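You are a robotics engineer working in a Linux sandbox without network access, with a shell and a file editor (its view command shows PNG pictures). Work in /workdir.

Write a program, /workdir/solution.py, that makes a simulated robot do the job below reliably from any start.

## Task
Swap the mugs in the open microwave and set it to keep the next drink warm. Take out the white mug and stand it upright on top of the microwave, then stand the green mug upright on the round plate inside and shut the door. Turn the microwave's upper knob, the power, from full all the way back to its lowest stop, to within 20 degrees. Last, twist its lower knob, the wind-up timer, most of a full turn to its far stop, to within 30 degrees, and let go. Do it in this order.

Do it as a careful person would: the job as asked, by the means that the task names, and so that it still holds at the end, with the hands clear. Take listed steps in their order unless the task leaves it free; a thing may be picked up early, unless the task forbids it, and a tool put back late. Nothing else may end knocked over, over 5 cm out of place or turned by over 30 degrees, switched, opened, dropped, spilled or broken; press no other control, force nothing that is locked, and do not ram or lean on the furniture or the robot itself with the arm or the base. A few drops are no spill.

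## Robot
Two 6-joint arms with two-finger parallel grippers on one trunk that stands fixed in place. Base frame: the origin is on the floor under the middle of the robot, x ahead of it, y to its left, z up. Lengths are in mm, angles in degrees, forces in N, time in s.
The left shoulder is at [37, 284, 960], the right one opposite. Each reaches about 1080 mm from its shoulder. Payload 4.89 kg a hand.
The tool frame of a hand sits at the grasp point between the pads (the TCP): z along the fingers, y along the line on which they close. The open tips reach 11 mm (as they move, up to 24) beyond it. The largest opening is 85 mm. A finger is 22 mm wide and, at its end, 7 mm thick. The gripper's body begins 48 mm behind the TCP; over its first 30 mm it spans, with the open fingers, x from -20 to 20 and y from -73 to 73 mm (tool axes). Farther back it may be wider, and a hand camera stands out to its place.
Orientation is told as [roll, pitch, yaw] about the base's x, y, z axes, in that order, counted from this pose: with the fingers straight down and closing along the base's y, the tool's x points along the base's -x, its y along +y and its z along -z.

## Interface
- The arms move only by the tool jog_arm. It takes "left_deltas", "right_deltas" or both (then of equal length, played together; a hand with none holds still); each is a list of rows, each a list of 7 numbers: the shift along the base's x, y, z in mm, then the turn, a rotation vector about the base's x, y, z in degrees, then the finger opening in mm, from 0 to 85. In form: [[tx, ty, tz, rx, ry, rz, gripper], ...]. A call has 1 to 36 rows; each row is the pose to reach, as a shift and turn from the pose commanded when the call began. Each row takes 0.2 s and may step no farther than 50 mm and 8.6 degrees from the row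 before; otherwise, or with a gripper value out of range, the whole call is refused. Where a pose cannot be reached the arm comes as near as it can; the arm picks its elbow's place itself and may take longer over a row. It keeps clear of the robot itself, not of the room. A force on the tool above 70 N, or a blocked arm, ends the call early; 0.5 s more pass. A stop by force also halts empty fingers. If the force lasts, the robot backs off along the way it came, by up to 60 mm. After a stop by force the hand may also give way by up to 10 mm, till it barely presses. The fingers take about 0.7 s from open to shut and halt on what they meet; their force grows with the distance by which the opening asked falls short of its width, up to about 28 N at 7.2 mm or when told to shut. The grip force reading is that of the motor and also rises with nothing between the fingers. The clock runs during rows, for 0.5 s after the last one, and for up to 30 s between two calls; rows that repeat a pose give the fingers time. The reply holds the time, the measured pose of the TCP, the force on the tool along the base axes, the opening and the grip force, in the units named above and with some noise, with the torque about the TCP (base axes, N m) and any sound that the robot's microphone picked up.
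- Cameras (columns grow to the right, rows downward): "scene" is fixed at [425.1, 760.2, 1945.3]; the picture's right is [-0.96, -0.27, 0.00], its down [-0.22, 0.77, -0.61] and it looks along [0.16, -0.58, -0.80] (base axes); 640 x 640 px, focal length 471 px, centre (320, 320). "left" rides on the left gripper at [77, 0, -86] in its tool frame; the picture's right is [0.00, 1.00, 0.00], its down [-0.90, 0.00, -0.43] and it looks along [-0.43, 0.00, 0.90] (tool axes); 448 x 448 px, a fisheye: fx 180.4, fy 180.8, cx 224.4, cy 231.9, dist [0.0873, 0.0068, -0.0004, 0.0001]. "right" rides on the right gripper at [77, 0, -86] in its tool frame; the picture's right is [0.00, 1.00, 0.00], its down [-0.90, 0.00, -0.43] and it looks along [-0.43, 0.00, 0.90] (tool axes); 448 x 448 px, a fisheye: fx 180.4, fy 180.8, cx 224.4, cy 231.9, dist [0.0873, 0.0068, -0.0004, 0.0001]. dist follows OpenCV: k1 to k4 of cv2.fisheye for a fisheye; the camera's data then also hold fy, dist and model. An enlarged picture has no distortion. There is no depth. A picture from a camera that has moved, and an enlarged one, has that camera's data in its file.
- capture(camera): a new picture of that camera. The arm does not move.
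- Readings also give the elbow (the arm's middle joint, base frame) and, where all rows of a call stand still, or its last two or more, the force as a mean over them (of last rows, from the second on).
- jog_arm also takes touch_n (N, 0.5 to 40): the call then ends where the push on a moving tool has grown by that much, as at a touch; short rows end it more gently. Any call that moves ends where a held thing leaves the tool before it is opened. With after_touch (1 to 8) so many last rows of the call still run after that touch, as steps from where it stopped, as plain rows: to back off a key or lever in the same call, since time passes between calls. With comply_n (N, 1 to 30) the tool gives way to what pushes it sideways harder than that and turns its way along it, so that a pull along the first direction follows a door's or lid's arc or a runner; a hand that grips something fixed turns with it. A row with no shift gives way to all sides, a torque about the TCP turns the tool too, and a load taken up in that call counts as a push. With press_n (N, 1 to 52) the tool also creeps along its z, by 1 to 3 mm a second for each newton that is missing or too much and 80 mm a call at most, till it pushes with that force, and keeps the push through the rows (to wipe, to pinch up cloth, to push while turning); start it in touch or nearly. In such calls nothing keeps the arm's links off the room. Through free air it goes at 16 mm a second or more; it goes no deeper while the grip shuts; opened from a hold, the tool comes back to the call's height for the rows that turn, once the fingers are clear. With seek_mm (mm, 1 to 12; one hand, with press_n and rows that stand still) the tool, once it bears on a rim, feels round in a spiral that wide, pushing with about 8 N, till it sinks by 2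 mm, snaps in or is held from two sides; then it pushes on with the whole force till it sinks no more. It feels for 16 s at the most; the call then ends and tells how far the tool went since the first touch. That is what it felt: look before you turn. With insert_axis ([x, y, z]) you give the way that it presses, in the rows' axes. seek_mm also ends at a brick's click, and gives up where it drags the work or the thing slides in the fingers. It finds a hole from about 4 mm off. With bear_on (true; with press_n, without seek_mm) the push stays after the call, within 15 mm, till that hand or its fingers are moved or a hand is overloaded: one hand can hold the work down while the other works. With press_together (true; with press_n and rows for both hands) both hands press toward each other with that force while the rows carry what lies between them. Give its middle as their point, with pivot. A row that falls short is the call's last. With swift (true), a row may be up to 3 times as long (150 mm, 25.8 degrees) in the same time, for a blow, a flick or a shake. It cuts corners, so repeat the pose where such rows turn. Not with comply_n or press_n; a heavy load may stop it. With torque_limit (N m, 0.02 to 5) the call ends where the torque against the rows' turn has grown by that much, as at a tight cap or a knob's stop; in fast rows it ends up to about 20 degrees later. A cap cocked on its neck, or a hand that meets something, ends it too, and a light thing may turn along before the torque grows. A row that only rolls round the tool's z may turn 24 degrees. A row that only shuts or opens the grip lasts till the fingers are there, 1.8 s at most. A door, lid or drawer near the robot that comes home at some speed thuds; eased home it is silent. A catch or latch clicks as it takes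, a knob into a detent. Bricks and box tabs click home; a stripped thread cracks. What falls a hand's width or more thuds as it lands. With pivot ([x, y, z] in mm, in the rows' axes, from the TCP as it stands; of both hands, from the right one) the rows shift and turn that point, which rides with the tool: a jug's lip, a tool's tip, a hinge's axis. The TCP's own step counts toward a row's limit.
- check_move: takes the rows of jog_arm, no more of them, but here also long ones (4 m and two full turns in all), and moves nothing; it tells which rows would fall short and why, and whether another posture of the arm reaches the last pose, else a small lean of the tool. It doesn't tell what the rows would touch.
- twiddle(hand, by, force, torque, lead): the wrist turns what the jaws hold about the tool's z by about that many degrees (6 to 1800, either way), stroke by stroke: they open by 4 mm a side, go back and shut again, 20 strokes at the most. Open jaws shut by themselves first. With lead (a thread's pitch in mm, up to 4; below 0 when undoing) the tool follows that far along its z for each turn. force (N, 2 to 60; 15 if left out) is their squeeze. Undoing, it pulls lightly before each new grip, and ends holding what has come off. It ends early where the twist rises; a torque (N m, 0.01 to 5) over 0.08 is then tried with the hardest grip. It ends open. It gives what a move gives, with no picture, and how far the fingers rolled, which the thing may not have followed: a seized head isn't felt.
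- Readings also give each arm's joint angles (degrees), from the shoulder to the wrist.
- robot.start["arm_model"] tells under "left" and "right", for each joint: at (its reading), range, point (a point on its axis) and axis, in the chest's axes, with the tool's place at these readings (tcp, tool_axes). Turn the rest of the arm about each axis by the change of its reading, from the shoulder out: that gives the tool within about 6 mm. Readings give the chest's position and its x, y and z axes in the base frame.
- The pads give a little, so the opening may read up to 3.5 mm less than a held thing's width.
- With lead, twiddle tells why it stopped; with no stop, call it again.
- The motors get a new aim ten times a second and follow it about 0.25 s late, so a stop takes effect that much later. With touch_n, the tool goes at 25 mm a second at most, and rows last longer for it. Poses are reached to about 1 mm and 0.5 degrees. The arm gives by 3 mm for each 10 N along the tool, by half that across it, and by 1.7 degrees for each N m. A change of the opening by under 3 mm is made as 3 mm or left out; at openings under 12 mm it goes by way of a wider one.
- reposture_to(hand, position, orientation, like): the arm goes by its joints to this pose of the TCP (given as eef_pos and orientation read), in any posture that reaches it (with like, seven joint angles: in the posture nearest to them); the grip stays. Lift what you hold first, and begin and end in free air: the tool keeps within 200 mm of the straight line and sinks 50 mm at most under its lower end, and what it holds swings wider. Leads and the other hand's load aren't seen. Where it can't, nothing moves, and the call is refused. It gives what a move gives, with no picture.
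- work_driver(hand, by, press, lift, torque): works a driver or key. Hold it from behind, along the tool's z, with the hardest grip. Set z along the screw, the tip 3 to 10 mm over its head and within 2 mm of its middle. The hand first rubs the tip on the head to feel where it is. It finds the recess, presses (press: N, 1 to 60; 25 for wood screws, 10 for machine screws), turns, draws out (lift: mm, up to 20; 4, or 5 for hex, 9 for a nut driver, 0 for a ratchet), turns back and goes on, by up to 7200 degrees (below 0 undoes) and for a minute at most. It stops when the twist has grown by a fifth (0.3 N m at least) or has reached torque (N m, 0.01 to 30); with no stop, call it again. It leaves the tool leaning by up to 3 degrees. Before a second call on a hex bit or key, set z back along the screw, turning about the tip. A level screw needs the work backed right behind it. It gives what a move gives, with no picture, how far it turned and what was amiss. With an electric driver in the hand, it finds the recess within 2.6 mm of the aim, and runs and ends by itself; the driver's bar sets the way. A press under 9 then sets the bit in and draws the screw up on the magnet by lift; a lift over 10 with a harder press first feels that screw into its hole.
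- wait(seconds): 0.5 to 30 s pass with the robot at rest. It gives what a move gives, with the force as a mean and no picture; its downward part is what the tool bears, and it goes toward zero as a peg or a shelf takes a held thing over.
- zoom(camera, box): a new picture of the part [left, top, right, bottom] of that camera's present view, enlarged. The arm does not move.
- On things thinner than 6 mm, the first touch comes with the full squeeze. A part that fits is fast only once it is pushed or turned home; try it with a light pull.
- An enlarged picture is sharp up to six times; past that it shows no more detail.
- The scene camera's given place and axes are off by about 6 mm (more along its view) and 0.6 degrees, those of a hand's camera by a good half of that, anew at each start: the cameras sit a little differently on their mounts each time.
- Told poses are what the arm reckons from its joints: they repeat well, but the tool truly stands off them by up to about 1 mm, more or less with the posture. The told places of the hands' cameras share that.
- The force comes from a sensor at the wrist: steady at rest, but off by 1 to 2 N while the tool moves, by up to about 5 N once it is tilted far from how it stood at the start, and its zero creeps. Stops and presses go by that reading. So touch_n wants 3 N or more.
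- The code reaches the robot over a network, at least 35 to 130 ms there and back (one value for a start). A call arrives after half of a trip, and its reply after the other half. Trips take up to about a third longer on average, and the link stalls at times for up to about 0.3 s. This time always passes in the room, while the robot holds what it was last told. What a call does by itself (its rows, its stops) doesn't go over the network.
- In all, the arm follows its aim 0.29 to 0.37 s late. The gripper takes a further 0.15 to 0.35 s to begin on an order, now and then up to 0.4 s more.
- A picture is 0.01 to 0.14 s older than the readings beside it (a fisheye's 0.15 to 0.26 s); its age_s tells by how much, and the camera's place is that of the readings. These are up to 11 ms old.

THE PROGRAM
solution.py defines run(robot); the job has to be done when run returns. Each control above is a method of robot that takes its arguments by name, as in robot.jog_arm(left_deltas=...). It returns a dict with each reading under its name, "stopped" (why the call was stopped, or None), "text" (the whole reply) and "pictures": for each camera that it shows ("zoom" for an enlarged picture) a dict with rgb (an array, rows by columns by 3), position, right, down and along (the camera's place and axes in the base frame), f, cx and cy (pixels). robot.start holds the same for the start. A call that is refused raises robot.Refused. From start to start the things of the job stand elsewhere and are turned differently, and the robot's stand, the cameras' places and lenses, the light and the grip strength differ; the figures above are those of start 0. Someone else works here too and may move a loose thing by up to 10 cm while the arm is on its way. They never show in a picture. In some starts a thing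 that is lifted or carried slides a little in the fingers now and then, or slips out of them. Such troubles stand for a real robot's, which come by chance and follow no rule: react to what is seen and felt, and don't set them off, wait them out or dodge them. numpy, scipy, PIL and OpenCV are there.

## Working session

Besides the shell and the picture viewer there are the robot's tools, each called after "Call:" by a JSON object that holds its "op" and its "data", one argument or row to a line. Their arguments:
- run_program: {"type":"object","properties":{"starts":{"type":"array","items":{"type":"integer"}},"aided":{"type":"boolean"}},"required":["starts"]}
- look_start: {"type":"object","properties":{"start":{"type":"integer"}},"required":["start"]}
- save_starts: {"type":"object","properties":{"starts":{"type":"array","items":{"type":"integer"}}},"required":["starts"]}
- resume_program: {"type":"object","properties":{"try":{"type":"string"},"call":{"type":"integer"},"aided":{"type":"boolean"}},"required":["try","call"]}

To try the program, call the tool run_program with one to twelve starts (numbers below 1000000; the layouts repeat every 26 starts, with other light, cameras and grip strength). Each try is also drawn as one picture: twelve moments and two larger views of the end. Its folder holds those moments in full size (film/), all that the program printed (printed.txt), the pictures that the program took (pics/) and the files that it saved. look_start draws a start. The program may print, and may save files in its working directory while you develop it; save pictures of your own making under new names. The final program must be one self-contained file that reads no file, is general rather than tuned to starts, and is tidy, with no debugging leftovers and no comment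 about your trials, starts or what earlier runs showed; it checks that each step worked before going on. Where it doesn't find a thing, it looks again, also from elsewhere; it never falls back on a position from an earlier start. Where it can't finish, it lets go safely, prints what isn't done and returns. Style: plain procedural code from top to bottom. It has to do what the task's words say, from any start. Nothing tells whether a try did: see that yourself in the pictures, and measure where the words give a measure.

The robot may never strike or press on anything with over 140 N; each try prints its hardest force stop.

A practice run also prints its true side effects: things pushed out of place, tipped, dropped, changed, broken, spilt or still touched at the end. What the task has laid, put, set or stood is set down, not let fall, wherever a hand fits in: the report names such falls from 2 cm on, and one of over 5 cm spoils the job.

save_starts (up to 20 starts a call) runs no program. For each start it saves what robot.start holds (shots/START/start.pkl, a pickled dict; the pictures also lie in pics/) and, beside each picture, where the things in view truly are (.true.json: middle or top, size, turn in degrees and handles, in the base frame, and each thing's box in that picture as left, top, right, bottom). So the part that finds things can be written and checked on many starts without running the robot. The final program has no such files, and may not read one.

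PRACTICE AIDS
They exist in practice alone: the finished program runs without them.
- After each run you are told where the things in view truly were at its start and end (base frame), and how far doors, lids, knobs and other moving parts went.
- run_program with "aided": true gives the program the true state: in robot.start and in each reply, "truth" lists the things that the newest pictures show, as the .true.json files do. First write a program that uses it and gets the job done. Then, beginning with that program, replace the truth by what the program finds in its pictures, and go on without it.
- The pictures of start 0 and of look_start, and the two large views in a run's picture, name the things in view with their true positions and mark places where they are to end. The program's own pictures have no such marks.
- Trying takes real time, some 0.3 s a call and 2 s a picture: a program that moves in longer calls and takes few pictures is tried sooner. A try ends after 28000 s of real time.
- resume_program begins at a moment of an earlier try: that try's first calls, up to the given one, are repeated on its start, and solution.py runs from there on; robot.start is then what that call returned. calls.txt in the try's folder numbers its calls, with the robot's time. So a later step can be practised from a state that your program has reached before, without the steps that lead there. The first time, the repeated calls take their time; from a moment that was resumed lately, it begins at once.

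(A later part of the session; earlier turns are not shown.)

Call:
{"op": "run_program", "data": {
  "starts": [33,38,36,37,39,43,45,46,47,49,51,57],
  "aided": true
}}

```text
start 33: the program ran to its end; ended at 472 s after 234 calls; force stops 0; side effects: none; picture: runs/025_start33/film.png
truly, at the start (base frame, mm): mug middle [886.0, 526.0, 1077.0], turned -17.0 degrees; microwave top top [898.0, 450.0, 1250.0], turned -90.0 degrees; mug middle [972.0, -36.0, 1025.0], turned 167.0 degrees; microwave plate top [884.0, 497.0, 1032.0], turned -90.0 degrees; microwave door middle [532.0, 694.0, 1121.0], turned to 100.0 degrees (shut 0.0, open 100.0); microwave power dial middle [690.0, 276.0, 1174.0], turned to 180.0 degrees (shut 0.0, open 180.0); microwave timer dial middle [690.0, 276.0, 1077.0], turned to 0.0 degrees (shut 0.0, open 300.0); bread roll middle [823.0, -360.0, 1007.0]; mug middle [874.0, -187.0, 1025.0], turned -110.0 degrees
truly, at the end (base frame, mm): mug middle [833.0, 431.0, 1295.0], turned -85.0 degrees; mug middle [900.0, 482.0, 1077.0], turned -10.0 degrees; microwave door middle [718.0, 506.0, 1121.0], turned to 0.0 degrees (shut 0.0, open 100.0); microwave power dial middle [690.0, 276.0, 1174.0], turned to 0.0 degrees (shut 0.0, open 180.0); microwave timer dial middle [690.0, 276.0, 1077.0], turned to 298.0 degrees (shut 0.0, open 300.0)
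truly, parts that move: microwave door turns from 0 (shut) to 100 (open) degrees: 100 at the start, -0 to 100 on the way, 0 at the end; microwave power dial turns from 0 (shut) to 180 (open) degrees: 180 at the start, -0 to 180 on the way, 0 at the end; microwave timer dial turns from 0 (shut) to 300 (open) degrees: 0 at the start, 0 to 300 on the way, 298 at the end; microwave turntable turns from 0 (shut) to 90 (open) degrees: -0 at the start, -0 to 1362.8 on the way, 1362.8 at the end; radio volume knob turns from 0 (shut) to 270 (open) degrees: 0 at the start, 0 to 0 on the way, 0 at the end; radio tuning knob turns from 0 (shut) to 270 (open) degrees: 0 at the start, 0 to 0 on the way, 0 at the end

start 38: the program ran to its end; ended at 437 s after 209 calls; force stops 0; side effects: none; picture: runs/025_start38/film.png
truly, at the start (base frame, mm): mug middle [797.0, -74.0, 1077.0], turned -156.0 degrees; microwave top top [797.0, -150.0, 1250.0], turned -90.0 degrees; mug middle [833.0, -451.0, 1025.0], turned -5.0 degrees; microwave plate top [783.0, -103.0, 1032.0], turned -90.0 degrees; microwave door middle [432.0, 94.0, 1121.0], turned to 100.0 degrees (shut 0.0, open 100.0); microwave power dial middle [590.0, -324.0, 1174.0], turned to 180.0 degrees (shut 0.0, open 180.0); microwave timer dial middle [590.0, -324.0, 1077.0], turned to 0.0 degrees (shut 0.0, open 300.0)
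truly, at the end (base frame, mm): mug middle [698.0, -168.0, 1295.0], turned -110.0 degrees; microwave top top [797.0, -150.0, 1250.0], turned -90.0 degrees; microwave door middle [618.0, -94.0, 1121.0], turned to 0.0 degrees (shut 0.0, open 100.0); microwave power dial middle [590.0, -324.0, 1174.0], turned to 0.0 degrees (shut 0.0, open 180.0); microwave timer dial middle [590.0, -324.0, 1077.0], turned to 297.9 degrees (shut 0.0, open 300.0)
truly, parts that move: microwave door turns from 0 (shut) to 100 (open) degrees: 100 at the start, -0 to 100 on the way, 0 at the end; microwave power dial turns from 0 (shut) to 180 (open) degrees: 180 at the start, -0 to 180 on the way, 0 at the end; microwave timer dial turns from 0 (shut) to 300 (open) degrees: 0 at the start, 0 to 300 on the way, 297.9 at the end; microwave turntable turns from 0 (shut) to 90 (open) degrees: 0 at the start, -0.1 to 1396.4 on the way, 1396.4 at the end; radio volume knob turns from 0 (shut) to 270 (open) degrees: 0 at the start, 0 to 0 on the way, 0 at the end; radio tuning knob turns from 0 (shut) to 270 (open) degrees: 0 at the start, 0 to 0 on the way, 0 at the end

start 36: the program ran to its end; ended at 457 s after 261 calls; force stops 0; side effects: none; picture: runs/025_start36/film.png
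truly, at the start (base frame, mm): mug middle [590.0, 348.0, 1077.0], turned 34.0 degrees; microwave top top [648.0, 300.0, 1250.0], turned -90.0 degrees; mug middle [612.0, -83.0, 1025.0], turned 37.0 degrees; microwave plate top [634.0, 348.0, 1032.0], turned -90.0 degrees; microwave door middle [282.0, 544.0, 1121.0], turned to 100.0 degrees (shut 0.0, open 100.0); microwave power dial middle [440.0, 127.0, 1174.0], turned to 180.0 degrees (shut 0.0, open 180.0); microwave timer dial middle [440.0, 127.0, 1077.0], turned to 0.0 degrees (shut 0.0, open 300.0); mug middle [624.0, -337.0, 1025.0], turned -110.0 degrees; bread roll middle [573.0, -510.0, 1007.0]; radio tuning knob middle [911.0, -269.0, 1036.0], turned to 0.0 degrees (shut 0.0, open 270.0); radio volume knob middle [911.0, -222.0, 1036.0], turned to 0.0 degrees (shut 0.0, open 270.0)
truly, at the end (base frame, mm): mug middle [582.0, 282.0, 1295.0], turned -84.0 degrees; mug middle [617.0, 366.0, 1077.0], turned 103.0 degrees; microwave door middle [284.0, 499.0, 1121.0], turned to 85.1 degrees (shut 0.0, open 100.0); microwave power dial middle [440.0, 127.0, 1174.0], turned to 180.0 degrees (shut 0.0, open 180.0); microwave timer dial middle [440.0, 127.0, 1077.0], turned to 0.0 degrees (shut 0.0, open 300.0)
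truly, parts that move: microwave door turns from 0 (shut) to 100 (open) degrees: 100 at the start, 85.1 to 100 on the way, 85.1 at the end; microwave power dial turns from 0 (shut) to 180 (open) degrees: 180 at the start, 180 to 180 on the way, 180 at the end; microwave timer dial turns from 0 (shut) to 300 (open) degrees: 0 at the start, 0 to 0 on the way, 0 at the end; radio tuning knob turns from 0 (shut) to 270 (open) degrees: 0 at the start, 0 to 0 on the way, 0 at the end; radio volume knob turns from 0 (shut) to 270 (open) degrees: 0 at the start, 0 to 0 on the way, 0 at the end; microwave turntable turns from 0 (shut) to 90 (open) degrees: -0 at the start, -0.2 to 0.4 on the way, 0.3 at the end
s far as the arm can: r']
!! 445.1 ["right hand out of reach, approached as far as the arm can: row 1 (row 1: the arm would meet the robot's body; short by 9"]
445s right !! travel [] roll 0 [-285.9  179.7  315.5] F [0.2, 4.3, 3.5] w 0.0  ['right hand out of reach, approached as far as the arm can: r']
!! 446.1 ["right hand out of reach, approached as far as the arm can: row 1 (row 1: the arm would meet the robot's body; short by 9"]
446s right !! travel [] roll 0 [-285.9  179.7  315.5] F [0.6, 4.2, 3.6] w 0.0  ['right hand out of reach, approached as far as the arm can: r']
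Stopped: the right arm cannot get where it is needed. Not done: shut the door, turn the power down, wind up the timer.

start 37: the program ran to its end; ended at 437 s after 213 calls; force stops 0; side effects: none; picture: runs/025_start37/film.png
truly, at the start (base frame, mm): mug middle [842.0, -123.0, 1077.0], turned 32.0 degrees; microwave top top [797.0, -150.0, 1250.0], turned -90.0 degrees; mug middle [976.0, -654.0, 1025.0], turned -81.0 degrees; microwave plate top [783.0, -103.0, 1032.0], turned -90.0 degrees; microwave door middle [432.0, 94.0, 1121.0], turned to 100.0 degrees (shut 0.0, open 100.0); microwave power dial middle [590.0, -324.0, 1174.0], turned to 180.0 degrees (shut 0.0, open 180.0); microwave timer dial middle [590.0, -324.0, 1077.0], turned to 0.0 degrees (shut 0.0, open 300.0)
truly, at the end (base frame, mm): mug middle [710.0, -133.0, 1295.0], turned 79.0 degrees; microwave top top [797.0, -150.0, 1250.0], turned -90.0 degrees; mug middle [779.0, -75.0, 1077.0], turned 125.0 degrees; microwave door middle [618.0, -94.0, 1121.0], turned to 0.0 degrees (shut 0.0, open 100.0); microwave power dial middle [590.0, -324.0, 1174.0], turned to 0.0 degrees (shut 0.0, open 180.0); microwave timer dial middle [590.0, -324.0, 1077.0], turned to 297.9 degrees (shut 0.0, open 300.0)
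truly, parts that move: microwave door turns from 0 (shut) to 100 (open) degrees: 100 at the start, -0 to 100 on the way, 0 at the end; microwave power dial turns from 0 (shut) to 180 (open) degrees: 180 at the start, -0 to 180 on the way, 0 at the end; microwave timer dial turns from 0 (shut) to 300 (open) degrees: 0 at the start, 0 to 300 on the way, 297.9 at the end; microwave turntable turns from 0 (shut) to 90 (open) degrees: 0 at the start, -0.2 to 1506.8 on the way, 1506.8 at the end; radio volume knob turns from 0 (shut) to 270 (open) degrees: 0 at the start, 0 to 0 on the way, 0 at the end; radio tuning knob turns from 0 (shut) to 270 (open) degrees: 0 at the start, 0 to 0 on the way, 0 at the end

start 39: the program ran to its end; ended at 482 s after 246 calls; force stops 0; side effects: none; picture: runs/025_start39/film.png
truly, at the start (base frame, mm): mug middle [838.0, 218.0, 1077.0], turned 171.0 degrees; microwave top top [848.0, 200.0, 1250.0], turned -90.0 degrees; mug middle [1000.0, -218.0, 1025.0], turned 75.0 degrees; microwave plate top [834.0, 247.0, 1032.0], turned -90.0 degrees; microwave door middle [482.0, 444.0, 1121.0], turned to 100.0 degrees (shut 0.0, open 100.0); microwave power dial middle [640.0, 26.0, 1174.0], turned to 180.0 degrees (shut 0.0, open 180.0); microwave timer dial middle [640.0, 26.0, 1077.0], turned to 0.0 degrees (shut 0.0, open 300.0)
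truly, at the end (base frame, mm): mug middle [781.0, 219.0, 1295.0], turned 96.0 degrees; mug middle [854.0, 230.0, 1077.0], turned -69.0 degrees; microwave door middle [668.0, 256.0, 1121.0], turned to 0.0 degrees (shut 0.0, open 100.0); microwave power dial middle [640.0, 26.0, 1174.0], turned to 0.0 degrees (shut 0.0, open 180.0); microwave timer dial middle [640.0, 26.0, 1077.0], turned to 297.9 degrees (shut 0.0, open 300.0)
truly, parts that move: microwave door turns from 0 (shut) to 100 (open) degrees: 100 at the start, -0 to 100 on the way, 0 at the end; microwave power dial turns from 0 (shut) to 180 (open) degrees: 180 at the start, -0 to 180 on the way, 0 at the end; microwave timer dial turns from 0 (shut) to 300 (open) degrees: 0 at the start, 0 to 300 on the way, 297.9 at the end; microwave turntable turns from 0 (shut) to 90 (open) degrees: -0 at the start, -0.5 to 1410.3 on the way, 1410.3 at the end; radio volume knob turns from 0 (shut) to 270 (open) degrees: 0 at the start, 0 to 0 on the way, 0 at the end; radio tuning knob turns from 0 (shut) to 270 (open) degrees: 0 at the start, 0 to 0 on the way, 0 at the end

start 43: the program ran to its end; ended at 418 s after 198 calls; force stops 1, the hardest at 70 N; side effects: none; picture: runs/025_start43/film.png
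truly, at the start (base frame, mm): mug middle [821.0, 206.0, 1077.0], turned 87.0 degrees; microwave top top [848.0, 200.0, 1250.0], turned -90.0 degrees; mug middle [956.0, -209.0, 1025.0], turned -18.0 degrees; microwave plate top [834.0, 247.0, 1032.0], turned -90.0 degrees; microwave door middle [482.0, 444.0, 1121.0], turned to 100.0 degrees (shut 0.0, open 100.0); microwave power dial middle [640.0, 26.0, 1174.0], turned to 180.0 degrees (shut 0.0, open 180.0); microwave timer dial middle [640.0, 26.0, 1077.0], turned to 0.0 degrees (shut 0.0, open 300.0)
truly, at the end (base frame, mm): mug middle [783.0, 221.0, 1295.0], turned 85.0 degrees; mug middle [841.0, 267.0, 1077.0], turned 108.0 degrees; microwave door middle [668.0, 256.0, 1121.0], turned to 0.0 degrees (shut 0.0, open 100.0); microwave power dial middle [640.0, 26.0, 1174.0], turned to 0.0 degrees (shut 0.0, open 180.0); microwave timer dial middle [640.0, 26.0, 1077.0], turned to 297.9 degrees (shut 0.0, open 300.0)
truly, parts that move: microwave door turns from 0 (shut) to 100 (open) degrees: 100 at the start, -0 to 100 on the way, 0 at the end; microwave power dial turns from 0 (shut) to 180 (open) degrees: 180 at the start, -0 to 180 on the way, 0 at the end; microwave timer dial turns from 0 (shut) to 300 (open) degrees: 0 at the start, 0 to 300 on the way, 297.9 at the end; microwave turntable turns from 0 (shut) to 90 (open) degrees: -0 at the start, -0 to 1421.6 on the way, 1421.6 at the end; radio volume knob turns from 0 (shut) to 270 (open) degrees: 0 at the start, 0 to 0 on the way, 0 at the end; radio tuning knob turns from 0 (shut) to 270 (open) degrees: 0 at the start, 0 to 0 on the way, 0 at the end

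start 45: the program ran to its end; ended at 422 s after 198 calls; force stops 0; side effects: none; picture: runs/025_start45/film.png
truly, at the start (base frame, mm): mug middle [764.0, 271.0, 1077.0], turned -78.0 degrees; microwave top top [848.0, 200.0, 1250.0], turned -90.0 degrees; mug middle [901.0, -237.0, 1025.0], turned -35.0 degrees; microwave plate top [834.0, 247.0, 1032.0], turned -90.0 degrees; microwave door middle [482.0, 444.0, 1121.0], turned to 100.0 degrees (shut 0.0, open 100.0); microwave power dial middle [640.0, 26.0, 1174.0], turned to 180.0 degrees (shut 0.0, open 180.0); microwave timer dial middle [640.0, 26.0, 1077.0], turned to 0.0 degrees (shut 0.0, open 300.0)
truly, at the end (base frame, mm): mug middle [759.0, 183.0, 1295.0], turned -78.0 degrees; microwave top top [848.0, 200.0, 1250.0], turned -90.0 degrees; mug middle [852.0, 259.0, 1077.0], turned 72.0 degrees; microwave door middle [668.0, 256.0, 1121.0], turned to 0.0 degrees (shut 0.0, open 100.0); microwave power dial middle [640.0, 26.0, 1174.0], turned to 0.1 degrees (shut 0.0, open 180.0); microwave timer dial middle [640.0, 26.0, 1077.0], turned to 297.8 degrees (shut 0.0, open 300.0)
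truly, parts that move: microwave door turns from 0 (shut) to 100 (open) degrees: 100 at the start, -0 to 100 on the way, 0 at the end; microwave power dial turns from 0 (shut) to 180 (open) degrees: 180 at the start, -0 to 180 on the way, 0.1 at the end; microwave timer dial turns from 0 (shut) to 300 (open) degrees: 0 at the start, 0 to 300 on the way, 297.8 at the end; microwave turntable turns from 0 (shut) to 90 (open) degrees: 0 at the start, -0.1 to 1378 on the way, 1378 at the end; radio volume knob turns from 0 (shut) to 270 (open) degrees: 0 at the start, 0 to 0 on the way, 0 at the end; radio tuning knob turns from 0 (shut) to 270 (open) degrees: 0 at the start, 0 to 0 on the way, 0 at the end

start 46: the program ran to its end; ended at 515 s after 252 calls; force stops 0; side effects: none; picture: runs/025_start46/film.png
truly, at the start (base frame, mm): mug middle [699.0, 338.0, 1077.0], turned -23.0 degrees; microwave top top [698.0, 250.0, 1250.0], turned -90.0 degrees; mug middle [646.0, -128.0, 1025.0], turned -100.0 degrees; microwave plate top [684.0, 298.0, 1032.0], turned -90.0 degrees; microwave door middle [332.0, 494.0, 1121.0], turned to 100.0 degrees (shut 0.0, open 100.0); microwave power dial middle [490.0, 77.0, 1174.0], turned to 180.0 degrees (shut 0.0, open 180.0); microwave timer dial middle [490.0, 77.0, 1077.0], turned to 0.0 degrees (shut 0.0, open 300.0); mug middle [674.0, -387.0, 1025.0], turned -110.0 degrees; bread roll middle [623.0, -560.0, 1007.0]
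truly, at the end (base frame, mm): mug middle [631.0, 231.0, 1295.0], turned -84.0 degrees; microwave top top [698.0, 250.0, 1250.0], turned -90.0 degrees; mug middle [663.0, 303.0, 1077.0], turned -151.0 degrees; microwave door middle [518.0, 306.0, 1121.0], turned to 0.0 degrees (shut 0.0, open 100.0); microwave power dial middle [490.0, 77.0, 1174.0], turned to 0.0 degrees (shut 0.0, open 180.0); microwave timer dial middle [490.0, 77.0, 1077.0], turned to 297.9 degrees (shut 0.0, open 300.0)
truly, parts that move: microwave door turns from 0 (shut) to 100 (open) degrees: 100 at the start, -0 to 100 on the way, 0 at the end; microwave power dial turns from 0 (shut) to 180 (open) degrees: 180 at the start, 0 to 180 on the way, 0 at the end; microwave timer dial turns from 0 (shut) to 300 (open) degrees: 0 at the start, 0 to 300 on the way, 297.9 at the end; microwave turntable turns from 0 (shut) to 90 (open) degrees: -0 at the start, -0 to 1528.1 on the way, 1528.1 at the end; radio volume knob turns from 0 (shut) to 270 (open) degrees: 0 at the start, 0 to 0 on the way, 0 at the end; radio tuning knob turns from 0 (shut) to 270 (open) degrees: 0 at the start, 0 to 0 on the way, 0 at the end

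start 47: the program ran to its end; ended at 420 s after 198 calls; force stops 0; side effects: none; picture: runs/025_start47/film.png
truly, at the start (base frame, mm): mug middle [805.0, 280.0, 1077.0], turned 116.0 degrees; microwave top top [848.0, 200.0, 1250.0], turned -90.0 degrees; mug middle [711.0, -224.0, 1025.0], turned 122.0 degrees; microwave door middle [482.0, 444.0, 1121.0], turned to 100.0 degrees (shut 0.0, open 100.0); microwave power dial middle [640.0, 26.0, 1174.0], turned to 180.0 degrees (shut 0.0, open 180.0); microwave timer dial middle [640.0, 26.0, 1077.0], turned to 0.0 degrees (shut 0.0, open 300.0)
truly, at the end (base frame, mm): mug middle [773.0, 221.0, 1295.0], turned 97.0 degrees; mug middle [862.0, 266.0, 1077.0], turned -10.0 degrees; microwave door middle [668.0, 256.0, 1121.0], turned to 0.0 degrees (shut 0.0, open 100.0); microwave power dial middle [640.0, 26.0, 1174.0], turned to 0.0 degrees (shut 0.0, open 180.0); microwave timer dial middle [640.0, 26.0, 1077.0], turned to 297.8 degrees (shut 0.0, open 300.0)
truly, parts that move: microwave door turns from 0 (shut) to 100 (open) degrees: 100 at the start, -0 to 100 on the way, 0 at the end; microwave power dial turns from 0 (shut) to 180 (open) degrees: 180 at the start, 0 to 180 on the way, 0 at the end; microwave timer dial turns from 0 (shut) to 300 (open) degrees: 0 at the start, 0 to 300 on the way, 297.8 at the end; microwave turntable turns from 0 (shut) to 90 (open) degrees: -0 at the start, -0.1 to 1470.5 on the way, 1470.5 at the end; radio volume knob turns from 0 (shut) to 270 (open) degrees: 0 at the start, 0 to 0 on the way, 0 at the end; radio tuning knob turns from 0 (shut) to 270 (open) degrees: 0 at the start, 0 to 0 on the way, 0 at the end

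start 49: the program ran to its end; ended at 611 s after 321 calls; force stops 0; side effects: none; picture: runs/025_start49/film.png
truly, at the start (base frame, mm): mug middle [800.0, 198.0, 1077.0], turned -4.0 degrees; microwave top top [848.0, 200.0, 1250.0], turned -90.0 degrees; mug middle [734.0, -161.0, 1025.0], turned 179.0 degrees; microwave plate top [834.0, 247.0, 1032.0], turned -90.0 degrees; microwave door middle [482.0, 444.0, 1121.0], turned to 100.0 degrees (shut 0.0, open 100.0); microwave power dial middle [640.0, 26.0, 1174.0], turned to 180.0 degrees (shut 0.0, open 180.0); microwave timer dial middle [640.0, 26.0, 1077.0], turned to 0.0 degrees (shut 0.0, open 300.0)
truly, at the end (base frame, mm): mug middle [763.0, 185.0, 1295.0], turned -61.0 degrees; microwave top top [848.0, 200.0, 1250.0], turned -90.0 degrees; mug middle [837.0, 220.0, 1077.0], turned -106.0 degrees; microwave door middle [668.0, 256.0, 1121.0], turned to 0.0 degrees (shut 0.0, open 100.0); microwave power dial middle [640.0, 26.0, 1174.0], turned to 0.0 degrees (shut 0.0, open 180.0); microwave timer dial middle [640.0, 26.0, 1077.0], turned to 297.9 degrees (shut 0.0, open 300.0)
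truly, parts that move: microwave door turns from 0 (shut) to 100 (open) degrees: 100 at the start, -0 to 100 on the way, 0 at the end; microwave power dial turns from 0 (shut) to 180 (open) degrees: 180 at the start, -0 to 180 on the way, 0 at the end; microwave timer dial turns from 0 (shut) to 300 (open) degrees: 0 at the start, 0 to 300 on the way, 297.9 at the end; microwave turntable turns from 0 (shut) to 90 (open) degrees: 0 at the start, -0.5 to 1365 on the way, 1365 at the end; radio volume knob turns from 0 (shut) to 270 (open) degrees: 0 at the start, 0 to 0 on the way, 0 at the end; radio tuning knob turns from 0 (shut) to 270 (open) degrees: 0 at the start, 0 to 0 on the way, 0 at the end

start 51: the program ran to its end; ended at 217 s after 131 calls; force stops 0; side effects: none; picture: runs/025_start51/film.png
truly, at the start (base frame, mm): mug middle [711.0, 396.0, 1077.0], turned -131.0 degrees; microwave top top [748.0, 300.0, 1250.0], turned -90.0 degrees; mug middle [600.0, -89.0, 1025.0], turned -130.0 degrees; microwave plate top [734.0, 348.0, 1032.0], turned -90.0 degrees; microwave door middle [382.0, 544.0, 1121.0], turned to 100.0 degrees (shut 0.0, open 100.0); microwave power dial middle [540.0, 127.0, 1174.0], turned to 180.0 degrees (shut 0.0, open 180.0); microwave timer dial middle [540.0, 127.0, 1077.0], turned to 0.0 degrees (shut 0.0, open 300.0); mug middle [724.0, -337.0, 1025.0], turned -110.0 degrees; bread roll middle [673.0, -510.0, 1007.0]
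truly, at the end (base frame, mm): mug middle [656.0, 281.0, 1295.0], turned -91.0 degrees; mug middle [600.0, -89.0, 1025.0], turned -130.0 degrees; microwave plate top [734.0, 348.0, 1032.0], turned -90.0 degrees; microwave door middle [382.0, 544.0, 1121.0], turned to 100.0 degrees (shut 0.0, open 100.0); microwave power dial middle [540.0, 127.0, 1174.0], turned to 180.0 degrees (shut 0.0, open 180.0); microwave timer dial middle [540.0, 127.0, 1077.0], turned to 0.0 degrees (shut 0.0, open 300.0)
truly, parts that move: microwave door turns from 0 (shut) to 100 (open) degrees: 100 at the start, 100 to 100 on the way, 100 at the end; microwave power dial turns from 0 (shut) to 180 (open) degrees: 180 at the start, 180 to 180 on the way, 180 at the end; microwave timer dial turns from 0 (shut) to 300 (open) degrees: 0 at the start, 0 to 0 on the way, 0 at the end; microwave turntable turns from 0 (shut) to 90 (open) degrees: 0 at the start, -0.3 to 0.1 on the way, -0.1 at the end
 hand out of reach, approached as far as the arm can: row 2 (row 2: the arm would meet the other arm; short by 4.0 ']
207s right !! travel [] roll -54 [-126.3  -55.   269.7] F [0.0, -0.7, -1.4] w 85.1  ['right hand out of reach, approached as far as the arm can: r']
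!! 207.9 ['right hand out of reach, approached as far as the arm can: row 2 (row 2: the arm would meet the other arm; short by 6.0 ']
208s right !! travel [] roll -54 [-126.3  -55.   269.7] F [0.1, -0.9, -1.4] w 85.1  ['right hand out of reach, approached as far as the arm can: r']
Stopped: the right arm cannot get where it is needed. Not done: stand the green mug on the plate, shut the door, turn the power down, wind up the time

start 57: the program ran to its end; ended at 424 s after 209 calls; force stops 0; side effects: none; picture: runs/025_start57/film.png
truly, at the start (base frame, mm): mug middle [730.0, -319.0, 1077.0], turned -147.0 degrees; microwave top top [747.0, -300.0, 1250.0], turned -90.0 degrees; mug middle [812.0, -625.0, 1025.0], turned -55.0 degrees; microwave plate top [733.0, -253.0, 1032.0], turned -90.0 degrees; microwave door middle [382.0, -56.0, 1121.0], turned to 100.0 degrees (shut 0.0, open 100.0); microwave power dial middle [540.0, -474.0, 1174.0], turned to 180.0 degrees (shut 0.0, open 180.0); microwave timer dial middle [540.0, -474.0, 1077.0], turned to 0.0 degrees (shut 0.0, open 300.0)
truly, at the end (base frame, mm): mug middle [651.0, -317.0, 1295.0], turned -112.0 degrees; microwave top top [747.0, -300.0, 1250.0], turned -90.0 degrees; mug middle [746.0, -235.0, 1077.0], turned 84.0 degrees; microwave door middle [568.0, -244.0, 1121.0], turned to 0.0 degrees (shut 0.0, open 100.0); microwave power dial middle [540.0, -474.0, 1174.0], turned to 0.0 degrees (shut 0.0, open 180.0); microwave timer dial middle [540.0, -474.0, 1077.0], turned to 297.9 degrees (shut 0.0, open 300.0)
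truly, parts that move: microwave door turns from 0 (shut) to 100 (open) degrees: 100 at the start, -0 to 100 on the way, 0 at the end; microwave power dial turns from 0 (shut) to 180 (open) degrees: 180 at the start, -0 to 180 on the way, 0 at the end; microwave timer dial turns from 0 (shut) to 300 (open) degrees: 0 at the start, 0 to 300 on the way, 297.9 at the end; microwave turntable turns from 0 (shut) to 90 (open) degrees: -0 at the start, -0.5 to 1452.4 on the way, 1452.4 at the end; radio volume knob turns from 0 (shut) to 270 (open) degrees: 0 at the start, 0 to 0 on the way, 0 at the end; radio tuning knob turns from 0 (shut) to 270 (open) degrees: 0 at the start, 0 to 0 on the way, 0 at the end
```

```bash
cd /workdir && for s in 36 51; do echo "== $s"; tail -n 22 runs/025_start$s/log.txt | cut -c1-230; done; for s in 43 49; do echo "== $s"; cat runs/025_start$s/log.txt | cut -c1-200; done; grep -H "!!" runs/025*/log.txt | grep -v "start36\|start51" | cut -c1-220
```

```text
== 36
     mug rel [ -0.2   0.2 -60.4] handle 57 tilt 0.0
339s find 0.58 [  16.1 -389.3    1. ] 76 err [ 2.3  0.9 -1.8] -0 tilt 0.0
  clutter [[26, -936, 174, -808], [94, -716, 202, -624], [174, -980, 418, -728]]
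plan ('left', [-18.0, 26.0, 44.0, 1.0], [133.0, -0.0, 52.0], 104, 10) 2s
  look 0.49 [-2.5  0.4  1.2]  err [-0.5  1.8 -0.6] 0 tilt 0.0
361s left hold True [  14.8 -389.7   44.5] F [2.5, 1.4, 0.3] w 77.5  
     mug rel [  1.4  -1.2 -42.7] handle 94 tilt 0.0
383s left set_down [5] roll 0 [132.   -0.1  96.6] F [2.9, 1.3, -2.8] w 77.5 stopped in row 20 (left hand): the force on the to 
386s left down True [131.3   0.   96.5] F [5.8, 1.6, 3.2] w 77.5  
     mug rel [  1.5  -1.1 -42.7] handle 93 tilt 0.0
399s find 0.57 [134.3   1.   52.9] 99 err [ 1.4  2.7 -1.8] -4 tilt 0.0
swing left 86.0
swing right 8.0
!! 443.3 ["right hand out of reach, approached as far as the arm can: row 13 (row 13: the arm would meet the robot's body; short by"]
443s right !! travel [] roll 0 [-285.3  179.1  316.6] F [0.4, 4.7, 3.0] w 0.0  ['right hand out of reach, approached as far as the arm can: r']
!! 444.2 ["right hand out of reach, approached as far as the arm can: row 1 (row 1: the arm would meet the robot's body; short by 8"]
444s right !! travel [] roll 0 [-286.   179.7  315.5] F [0.4, 4.1, 3.6] w 0.0  ['right hand out of reach, approached as far as the arm can: r']
!! 445.1 ["right hand out of reach, approached as far as the arm can: row 1 (row 1: the arm would meet the robot's body; short by 9"]
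445s right !! travel [] roll 0 [-285.9  179.7  315.5] F [0.2, 4.3, 3.5] w 0.0  ['right hand out of reach, approached as far as the arm can: r']
!! 446.1 ["right hand out of reach, approached as far as the arm can: row 1 (row 1: the arm would meet the robot's body; short by 9"]
446s right !! travel [] roll 0 [-285.9  179.7  315.5] F [0.6, 4.2, 3.6] w 0.0  ['right hand out of reach, approached as far as the arm can: r']
Stopped: the right arm cannot get where it is needed. Not done: shut the door, turn the power down, wind up the timer.
== 51
     mug rel [  8.9   0.5 -87.8] handle -127 tilt 0.0
117s left set_down [5] roll 0 [ 69.4  -5.6 139.5] F [2.5, -1.7, 0.3] w 77.9 stopped in row 32 (left hand): the force on the to 
120s left down True [ 68.6  -6.7 140. ] F [1.6, -1.3, 3.3] w 77.9  
     mug rel [  9.2   0.9 -88.3] handle -127 tilt 0.0
135s find 0.48 [76.7 -1.2 52.5] -88 err [ 1.7 -1.2  0.3] -2 tilt 0.0
plan ('left', [9.0, 19.0, 46.0, 1.0], [70.0, -47.0, 270.0], -86, 9) 1s
  look 0.54 [-5.3  1.4 -1.4]  err [-3.8  0.  -1.1] 0 tilt 0.0
146s left hold True [75.5 -1.  98. ] F [1.8, -1.7, 1.0] w 77.5  
     mug rel [ -0.4   1.  -46.3] handle -96 tilt 0.0
162s left set_down [5] roll 0 [ 68.9 -47.2 317.7] F [2.0, -1.4, 1.5] w 76.4 stopped in row 9 (left hand): the force on the too 
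165s left down True [ 68.8 -46.8 317.7] F [1.7, -1.9, 3.6] w 76.4  
     mug rel [  1.8   0.3 -48. ] handle -103 tilt 0.0
179s find 0.57 [ 70.5 -47.2 271.1] -92 err [ 1.  -1.2  0.3] -0 tilt 0.0
!! 204.3 ['right hand out of reach, approached as far as the arm can: row 6 (row 6: the arm would meet the other arm; short by 4.0 ']
204s right !! travel [] roll -54 [-126.2  -55.   269.6] F [0.1, -0.8, -1.5] w 85.1  ['right hand out of reach, approached as far as the arm can: r']
!! 205.6 ['right hand out of reach, approached as far as the arm can: row 3 (row 3: the arm would meet the other arm; short by 5.0 ']
206s right !! travel [] roll -54 [-126.2  -55.   269.7] F [0.0, -0.8, -1.6] w 85.1  ['right hand out of reach, approached as far as the arm can: r']
!! 206.7 ['right hand out of reach, approached as far as the arm can: row 2 (row 2: the arm would meet the other arm; short by 4.0 ']
207s right !! travel [] roll -54 [-126.3  -55.   269.7] F [0.0, -0.7, -1.4] w 85.1  ['right hand out of reach, approached as far as the arm can: r']
!! 207.9 ['right hand out of reach, approached as far as the arm can: row 2 (row 2: the arm would meet the other arm; short by 6.0 ']
208s right !! travel [] roll -54 [-126.3  -55.   269.7] F [0.1, -0.9, -1.4] w 85.1  ['right hand out of reach, approached as far as the arm can: r']
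Stopped: the right arm cannot get where it is needed. Not done: stand the green mug on the plate, shut the door, turn the power down, wind up the timer.
== 43
rough [696.9 249.  970.8  -0.6] err [10.9  2.  -9.2 -0.6]
fit 0.95 [685.3 248.3 978.9  -0. ] err [-0.7  1.3 -1.1 -0. ] {'left': array([ 0.9, -0.9,  1. ,  0.1,  0.1,  0.1])}
39s find 0.52 [135.6 -59.5  52.2] 86 err [ 0.9  2.2 -1.1] -2 tilt 0.0
plan ('left', [4.0, 26.0, 44.0, 1.0], [95.0, -47.0, 270.0], 82, 13) 1s
  look 0.64 [-2.7 -0.4  0.9]  err [-1.6  1.7 -0.3] 0 tilt 0.0
52s left hold True [133.9 -60.   95.9] F [-2.7, -1.3, -5.5] w 77.5  
     mug rel [  2.1  -0.8 -42.8] handle 84 tilt 0.0
70s left set_down [5] roll 0 [ 94.  -46.4 313.4] F [-2.2, -1.5, -5.8] w 77.5 stopped in row 10 (left hand): the force on the to 
73s left down True [ 93.3 -45.9 313.7] F [-1.0, -2.0, -3.4] w 77.5  
     mug rel [  1.4  -0.7 -42.6] handle 84 tilt 0.0
87s find 0.64 [ 94.  -45.2 271.2] 84 err [-2.   1.5 -1.1] -1 tilt 0.0
fit 0.96 [686.3 248.7 979.6  -0.2] err [ 0.3  1.7 -0.4 -0.2] {'left': array([-1.1, -0.9,  1.2,  0.1,  0.3,  0.1]), 'right': array([ 1. ,  2.7,  2.8, -0.1, -0.3, -0.1])}
132s find 0.55 [ 253.6 -450.7   -0.6] -16 err [ 1.2  0.2 -0.4] 2 tilt 0.0
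  clutter [[26, -932, 174, -804], [98, -712, 202, -624], [174, -976, 418, -724]]
plan ('right', [40.0, 70.0, 62.0, 1.0], [30.0, -390.0, 0.0], -96, 9) 0s
  look 0.58 [-0.4  0.3  1.8]  err [ 0.7 -0.2  1.4] 0 tilt 0.0
143s right hold True [ 252.8 -451.6   62.3] F [0.7, 0.8, -0.7] w 78.5  
     mug rel [  0.1   0.8 -61.9] handle -58 tilt 0.0
160s right set_down [5] roll 0 [  29.4 -389.3   62.4] F [-0.1, -0.5, -2.7] w 78.5 stopped in row 32 (right hand): the force on the t 
163s right down True [  29.3 -388.6   62.4] F [0.5, -0.4, -1.3] w 78.5  
     mug rel [ -0.    0.4 -62. ] handle -58 tilt 0.0
185s find 0.45 [  29.4 -388.4   -0.6] -96 err [-0.1 -0.1 -0.4] 2 tilt 0.0
  clutter [[26, -932, 174, -804], [98, -716, 202, -624], [174, -976, 418, -724]]
plan ('left', [2.0, 26.0, 44.0, 1.0], [133.0, -0.0, 52.0], -83, 9) 2s
  look 0.45 [-3.4 -0.6  1.2]  err [-3.4 -0.7  0.8] 0 tilt 0.0
207s left hold True [  28.5 -388.3   44.8] F [-2.5, -3.0, -1.7] w 76.8  
     mug rel [  2.    0.9 -44.4] handle -100 tilt 0.0
228s left set_down [5] roll 0 [131.9  -0.7  96.5] F [-2.7, -1.7, -7.7] w 76.8 stopped in row 20 (left hand): the force on the to 
231s left down True [131.9  -1.1  96.7] F [-1.6, -2.1, -2.4] w 76.8  
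     mug rel [  2.3   0.6 -44.3] handle -100 tilt 0.0
244s find 0.59 [134.9   1.1  52.3] -81 err [ 0.9  1.  -0.4] 4 tilt 0.0
swing left 8.0
290s left shut_door [40] roll 0 [ -58.6 -131.1  266.3] F [-3.7, -4.6, -4.5] w 0.8 stopped in row 21 (left hand): the force on the to ['heard: click', 'stops so far: 1, the hardest at 70 N']
296s left shut_door [4] roll 0 [ -58.4 -131.   267.5] F [-3.2, -1.8, -4.2] w 0.0 stopped in row 21 (left hand): the force on the to ['stops so far: 1, the hardest at 70 N']
pointer 184.0 []
318s right work_knob [4] roll 4 [ -76.9 -221.1  194.5] F [0.5, 0.2, -3.4] w 26.0 stopped in row 7 (right hand): the force on the to ['stops so far: 1, the hardest at 70 N']
327s right work_knob [0.25] roll -150 [ -79.  -222.7  195.1] F [-0.3, -5.3, -1.3] w 8.7  ['heard: click, click', 'stops so far: 1, the hardest at 70 N']
346s right work_knob [0.25] roll 0 [ -79.  -222.5  194.3] F [2.4, -0.5, -3.3] w 8.7 stopped in row 14 (right hand): the torque grew by ['heard: click', 'stops so far: 1, the hardest at 70 N']
pointer 0.0 []
pointer 0.0 []
364s right work_knob [4] roll 0 [ -76.9 -220.3   96.4] F [1.3, -0.1, -3.7] w 25.6 stopped in row 7 (right hand): the force on the to ['stops so far: 1, the hardest at 70 N']
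398s right work_knob [0.25] roll 120 [ -78.8 -222.3   97.4] F [2.5, 0.5, -2.9] w 8.7 stopped in row 32 (right hand): the torque grew by ['stops so far: 1, the hardest at 70 N']
pointer 298.0 []
== 49
rough [695.5 249.3 971.3  -1.3] err [ 9.5  2.3 -8.7 -1.3]
fit 0.95 [685.8 249.4 981.1  -0. ] err [-0.2  2.4  1.1 -0. ] {'left': array([-0.1,  0.6, -2. ,  0.1, -0. , -0.3])}
40s find 0.63 [ 96.4 -48.4  52.4] 32 err [1.6 1.7 1.1] 36 tilt 0.0
plan ('left', [2.0, 28.0, 62.0, 2.0], [76.0, 0.0, 52.0], 70, 10) 2s
  look 0.61 [-3.4 -0.4  1. ]  err [-1.6  1.1  2.1] 0 tilt 0.0
53s left hold True [ 94.6 -48.9 114.4] F [0.6, 1.9, -1.6] w 78.0  
     mug rel [  0.1  -0.5 -63.5] handle -5 tilt 0.0
62s left set_down [5] roll 0 [ 74.7  -0.9 114.5] F [2.1, 1.4, 1.0] w 78.0 stopped in row 35 (left hand): the force on the to 
66s left down True [ 74.4  -1.1 114.4] F [2.8, 1.3, 1.4] w 78.0  
     mug rel [ -0.4  -0.3 -63.5] handle -5 tilt 0.0
79s find 0.66 [76.3  1.  52.8] -10 err [2.1 2.6 1.1] -46 tilt 0.0
plan ('left', [40.0, 28.0, 62.0, 2.0], [76.0, 0.0, 52.0], -34, 12) 2s
  look 0.83 [-1.7  0.1  1.6]  err [1.3 1.4 2.7] 0 tilt 0.0
92s left hold True [ 74.3  -0.2 113.5] F [2.8, 1.7, 1.2] w 78.0  
     mug rel [ -0.3  -0.6 -62.6] handle -4 tilt 0.0
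100s left set_down [5] roll 0 [ 73.8  -0.4 113.5] F [1.6, 1.1, 0.4] w 78.0 stopped in row 28 (left hand): the force on the to 
103s left down True [ 73.5  -0.7 113.9] F [1.3, 2.1, 2.0] w 78.0  
     mug rel [ -0.6  -0.6 -63. ] handle -4 tilt 0.0
117s find 0.64 [75.5  1.2 52.5] -12 err [2.3 2.7 1.1] -24 tilt 0.0
plan ('left', [40.0, 28.0, 62.0, 2.0], [76.0, 0.0, 52.0], -36, 12) 2s
  look 0.82 [-2.1 -0.2  1.6]  err [1.2 1.1 2.7] 0 tilt 0.0
130s left hold True [ 74.3  -0.1 114.6] F [1.3, 1.3, 0.9] w 77.5  
     mug rel [ -1.8  -0.3 -63.7] handle -28 tilt 0.0
138s left set_down [5] roll 0 [ 73.3  -0.6 114.8] F [1.2, 1.5, -0.6] w 77.5 stopped in row 27 (left hand): the force on the to 
141s left down True [ 73.9  -0.2 114.5] F [2.9, 2.1, 1.5] w 77.5  
     mug rel [ -1.1  -0.9 -63.6] handle -28 tilt 0.0
153s find 0.61 [74.   1.1 53. ] -10 err [1.8 2.4 1.1] 2 tilt 0.0
plan ('left', [40.0, 28.0, 62.0, 2.0], [76.0, 0.0, 52.0], -34, 12) 2s
  look 0.80 [-1.2 -0.3  1.5]  err [1.5 1.  2.7] 0 tilt 0.0
166s left hold True [ 72.   -0.5 113.9] F [3.0, 1.9, 4.2] w 76.7  
     mug rel [  0.2   0.  -63. ] handle -52 tilt 0.0
174s left set_down [5] roll 0 [ 73.9  -0.7 114. ] F [2.5, 2.0, -0.1] w 76.7 stopped in row 27 (left hand): the force on the to 
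177s left down True [ 73.6  -0.9 114. ] F [2.1, 2.4, 2.1] w 76.7  
     mug rel [  0.8  -0.3 -63.1] handle -52 tilt 0.0
190s find 0.63 [74.7  1.1 52.9] -33 err [1.5 1.3 1.1] 2 tilt 0.0
plan ('left', [38.0, 28.0, 62.0, 15.0], [76.0, 0.0, 52.0], -59, 10) 2s
  look 0.76 [-0.7 -0.4  1.4]  err [1.2 0.1 2.5] 0 tilt 0.0
202s left hold True [ 62.7  -8.3 113.7] F [1.7, 1.9, 0.4] w 77.5  
     mug rel [ 13.9   0.7 -62.8] handle -73 tilt 0.0
211s left set_down [5] roll 0 [ 61.1  -3.4 113.7] F [1.2, 2.1, -1.0] w 77.5 stopped in row 28 (left hand): the force on the to 
214s left down True [ 60.7  -3.1 113.7] F [-0.6, 1.4, 1.4] w 77.5  
     mug rel [ 13.3  -0.  -62.8] handle -73 tilt 0.0
226s find 0.64 [75.2  1.5 52.6] -58 err [1.4 1.9 1.1] 2 tilt 0.0
plan ('left', [24.0, 22.0, 48.0, 1.0], [70.0, -47.0, 270.0], -58, 9) 1s
  look 0.43 [-5.6 -0.5 -0.5]  err [-3.5  0.7  0.7] 0 tilt 0.0
240s left hold True [ 74.3   0.3 100.2] F [2.6, 2.3, 0.2] w 78.0  
     mug rel [ -0.4   0.5 -49.3] handle -84 tilt 0.0
254s left set_down [5] roll 0 [ 68.9 -47.3 318.1] F [2.0, 2.4, -0.4] w 78.0 stopped in row 11 (left hand): the force on the to 
257s left down True [ 68.3 -47.3 318.4] F [2.6, 2.3, 2.3] w 78.0  
     mug rel [ -0.5   0.2 -49.5] handle -85 tilt 0.0
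271s find 0.63 [ 67.7 -46.1 270.8] -60 err [-0.1  1.3  1.1] 1 tilt 0.0
fit 0.96 [686.3 249.1 981.1  -0. ] err [ 0.3  2.1  1.1 -0. ] {'left': array([-0.6,  0.9, -1.7,  0.2,  0. , -0.2]), 'right': array([ 1.1, -4. , -0.9, -0. ,  0.2, -0.2])}
318s find 0.46 [  66.4 -408.3    2.3] -180 err [-1.   2.1  1.1] 1 tilt 0.0
  clutter [[26, -932, 170, -804], [94, -712, 198, -624], [174, -976, 418, -724]]
plan ('right', [40.0, 70.0, 62.0, 1.0], [30.0, -390.0, 0.0], -260, 9) 0s
  look 0.37 [ 0.6 -1.2  0.6]  err [1.1 1.1 1.8] 0 tilt 0.0
328s right hold True [  65.6 -409.6   62.1] F [0.7, -0.1, 0.6] w 78.8  
     mug rel [  1.5  -1.  -63.2] handle 139 tilt 0.0
346s right set_down [5] roll 0 [  29.3 -389.1   62.4] F [-1.3, 1.5, -2.6] w 78.8 stopped in row 32 (right hand): the force on the t 
350s right set_down [5] roll 0 [  29.4 -389.2   62.3] F [-0.6, 1.1, -2.2] w 78.8 stopped in row 3 (right hand): the force on the to 
353s right down True [  29.3 -388.8   62.2] F [-1.2, 0.4, -0.7] w 78.8  
     mug rel [  1.5  -0.8 -63.3] handle 139 tilt 0.0
376s find 0.55 [  29.  -387.7   -0.3] 98 err [-0.9  2.7  1.1] -2 tilt 0.0
  clutter [[26, -932, 170, -804], [94, -712, 198, -624], [174, -976, 418, -724]]
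plan ('left', [-0.0, 26.0, 44.0, 1.0], [133.0, -0.0, 52.0], 113, 9) 1s
  look 0.39 [-1.1 -0.4  0.2]  err [-2.   2.3  1.4] 0 tilt 0.0
399s left hold True [  28.  -387.9   43.7] F [0.5, 1.5, -1.7] w 76.7  
     mug rel [  2.3  -1.4 -44.8] handle 100 tilt 0.0
420s left set_down [5] roll 0 [132.1  -0.2  95.7] F [0.9, 2.2, -3.7] w 76.7 stopped in row 21 (left hand): the force on the to 
423s left down True [132.5  -0.5  95.8] F [2.7, 2.5, 0.0] w 76.7  
     mug rel [  2.4  -1.7 -44.9] handle 101 tilt 0.0
436s find 0.59 [135.2   1.6  52.4] 112 err [-0.   3.1  1.1] -4 tilt 0.0
swing left 8.0
484s left shut_door [40] roll 0 [ -57.7 -130.9  267.5] F [-8.6, 4.6, -1.9] w 0.0  ['heard: click']
490s left shut_door [4] roll 0 [ -57.7 -131.   267.1] F [-0.7, 1.7, -1.1] w 0.0 stopped in row 21 (left hand): the force on the to 
pointer 178.0 []
513s right work_knob [4] roll -2 [ -77.9 -220.1  195.2] F [-2.3, 1.5, 0.6] w 26.5 stopped in row 7 (right hand): the force on the to 
521s right work_knob [0.25] roll -149 [ -80.3 -221.5  192.8] F [-4.8, -8.8, -0.7] w 8.8  ['heard: click, click']
541s right work_knob [0.25] roll 0 [ -79.8 -222.5  194.2] F [-1.3, 2.0, 1.3] w 8.8 stopped in row 13 (right hand): the torque grew by ['heard: click']
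pointer 0.0 []
pointer 2.0 []
560s right work_knob [4] roll 2 [ -78.  -221.    96.5] F [-2.9, 1.5, 0.4] w 25.5 stopped in row 7 (right hand): the force on the to 
591s right work_knob [0.25] roll 120 [ -80.2 -222.7   96.3] F [-1.9, 1.4, 1.2] w 9.1 stopped in row 31 (right hand): the torque grew by 
pointer 298.0 []
```

```bash
cd /workdir && for f in runs/02[345]*/log.txt; do echo "$(basename $(dirname $f)) $(grep '^fit' $f | tail -1 | grep -o 'err \[[^]]*\]') $(grep 'shut_door' $f | cut -c1-105 | sed 's/shut_door//; s/roll 0//' | tr '\n' '|')"; done | cut -c1-260
```

```text
023_start26 err [ 0.6  1.   0.9 -0.1] 392s left  [40]  [ -58.3 -130.8  267.1] F [-8.6, 0.5, -0.1] w 0.0  ['heard: click']|398s left  [4]  [ -58.4 -131.1  266.4] F [0.7, -1.4, -0.1] w 0.0 stopped in row 21 (left h|
023_start31 err [-0.2  2.7  0.8 -0. ] 285s right  [40]  [ -57.2 -130.8  267.6] F [-4.1, 1.2, 1.2] w 0.0  ['heard: click']|292s right  [4]  [ -57.3 -131.   266.6] F [2.4, 2.9, 2.6] w 0.0 stopped in row 21 (right h|
024_start28 err [ 1.5 -0.3  0.8 -0.2] 401s left  [40]  [ -58.6 -131.1  267. ] F [-12.9, 2.3, -0.7] w 0.0  ['heard: click']|407s left  [4]  [ -58.8 -130.7  266.9] F [-2.1, 1.8, -0.6] w 0.0 stopped in row 20 (left h|
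024_start32 err [ 0.9  0.2  0.8 -0.4] 368s left  [40]  [ -58.1 -131.4  267. ] F [-12.3, 1.7, -0.2] w 0.0  ['heard: click']|375s left  [4]  [ -58.3 -131.2  267.2] F [-0.7, -1.0, 0.3] w 0.0 stopped in row 21 (left h|
024_start33 err [1.7 0.1 0.4 0.1] 
024_start34 err [1.2 2.2 0.1 0.2] 310s left  [40]  [ -59.6 -131.   267.6] F [-11.8, 0.7, 2.5] w 0.0  ['heard: click']|316s left  [4]  [ -59.6 -130.9  266.8] F [0.0, -0.8, 2.5] w 0.0 stopped in row 19 (left ha|
024_start36 err [ 1.5  2.2 -1.8 -0.3] 431s left  [40]  [ -58.6 -130.9  267.1] F [-9.6, 1.8, 0.5] w 0.0  ['heard: click']|437s left  [4]  [ -58.8 -131.5  267.5] F [2.5, 1.2, 0.2] w 0.0 stopped in row 21 (left han|
024_start38 err [ 1.7 -0.4 -0.6 -0.2] 
024_start40 err [ 0.3  1.5  0.2 -0.1] 384s left  [40]  [ -59.  -131.5  267.3] F [-15.3, 3.7, 0.5] w 0.0  ['heard: click']|390s left  [4]  [ -59.2 -130.3  267.2] F [-0.3, 2.3, 0.4] w 0.0 stopped in row 20 (left ha|
024_start41 err [ 0.1  0.8  0.9 -0.2] 338s left  [40]  [ -58.  -130.6  267.3] F [-7.7, 1.2, -1.6] w 0.0  ['heard: click']|345s left  [4]  [ -58.  -131.4  267. ] F [0.8, 1.0, -1.2] w 0.0 stopped in row 21 (left ha|
024_start42 err [1.3 0.5 0.3 0. ] 374s left  [40]  [ -59.3 -131.   267.5] F [-9.7, 2.0, -1.0] w 0.0  ['heard: click']|380s left  [4]  [ -59.3 -130.6  267.2] F [2.9, 1.2, -1.0] w 0.0 stopped in row 21 (left ha|
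024_start44 err [ 0.4  0.1 -0.3 -0.1] 415s left  [40]  [ -57.9 -130.7  266.8] F [-5.3, 1.5, -0.2] w 0.0  ['heard: click']|422s left  [4]  [ -57.8 -130.7  266.7] F [1.8, 0.4, 0.1] w 0.0 stopped in row 21 (left han|
024_start48 err [ 2.1  0.1 -0.3  0.2] 463s left  [40]  [ -60.5 -130.8  267.6] F [-20.1, 5.6, 2.3] w 0.0  ['heard: click']|469s left  [4]  [ -60.5 -130.6  267. ] F [-2.8, 3.5, 2.5] w 0.0 stopped in row 19 (left ha|
024_start50 err [ 1.7  1.5 -0.2  0.1] 385s left  [40]  [ -59.9 -131.2  267.1] F [-14.0, 0.1, 0.0] w 0.0  ['heard: click']|391s left  [4]  [ -59.9 -130.9  267. ] F [-0.4, -1.6, 0.8] w 0.0 stopped in row 19 (left h|
025_start33 err [1.7 0.1 0.6 0.1] 347s left  [40]  [ -59.5 -131.   267. ] F [-20.3, -0.4, 1.5] w 0.0  ['heard: click']|353s left  [4]  [ -59.6 -130.8  266.5] F [-3.8, -1.1, 2.0] w 0.0 stopped in row 20 (left h|
025_start36 err [ 2.4  2.3 -1.8 -0.2] 
025_start37 err [ 1.  -0.9  1.3 -0.1] 306s right  [40]  [ -57.9 -131.1  267.1] F [-11.8, -1.6, 0.4] w 0.0  ['heard: click']|312s right  [4]  [ -58.  -131.2  267. ] F [-3.2, -2.4, 1.8] w 0.0 stopped in row 21 (right|
025_start38 err [ 1.8 -0.5 -0.7 -0.2] 307s right  [40]  [ -58.2 -131.   266.4] F [-10.7, -3.7, -0.6] w 0.0  ['heard: click']|313s right  [4]  [ -58.3 -130.7  266.7] F [-1.4, -2.2, -0.6] w 0.0 stopped in row 20 (righ|
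025_start39 err [ 1.2 -0.   0.2 -0.1] 355s left  [40]  [ -58.5 -130.9  267.3] F [-10.1, 2.9, 1.4] w 0.0  ['heard: click']|361s left  [4]  [ -58.7 -130.9  267. ] F [-0.1, 1.6, 1.7] w 0.0 stopped in row 20 (left ha|
025_start43 err [ 0.3  1.7 -0.4 -0.2] 290s left  [40]  [ -58.6 -131.1  266.3] F [-3.7, -4.6, -4.5] w 0.8 stopped in row 21 (left|296s left  [4]  [ -58.4 -131.   267.5] F [-3.2, -1.8, -4.2] w 0.0 stopped in row 21 (left |
025_start45 err [ 0.1  1.1 -0.9 -0.4] 292s left  [40]  [ -56.9 -131.6  267.2] F [-6.1, -0.7, -0.1] w 0.0  ['heard: click']|298s left  [4]  [ -57.  -130.1  266.7] F [-1.2, -0.9, 0.3] w 0.0 stopped in row 21 (left h|
025_start46 err [-1.9  2.   0.8 -0.2] 379s left  [40]  [ -55.5 -131.6  267.3] F [-4.3, -0.9, 2.7] w 0.0  ['heard: click']|
025_start47 err [ 1.  -0.1 -1.5 -0.1] 288s left  [40]  [ -58.5 -130.8  267.5] F [-15.0, 2.1, -0.3] w 0.0  ['heard: click']|294s left  [4]  [ -58.4 -130.4  267.1] F [-5.7, 1.4, -0.3] w 0.0 stopped in row 21 (left h|
025_start49 err [ 0.3  2.1  1.1 -0. ] 484s left  [40]  [ -57.7 -130.9  267.5] F [-8.6, 4.6, -1.9] w 0.0  ['heard: click']|490s left  [4]  [ -57.7 -131.   267.1] F [-0.7, 1.7, -1.1] w 0.0 stopped in row 21 (left h|
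025_start51 err [ 1.  -0.2  0.3 -0.2] 
025_start57 err [ 3.1  0.7 -0.8 -0.3] 287s right  [40]  [ -59.1 -131.3  267. ] F [-9.8, 0.0, -1.0] w 0.0  ['heard: click']|293s right  [4]  [ -59.5 -130.8  266.3] F [2.1, -1.2, -1.0] w 0.0 stopped in row 20 (right|
```

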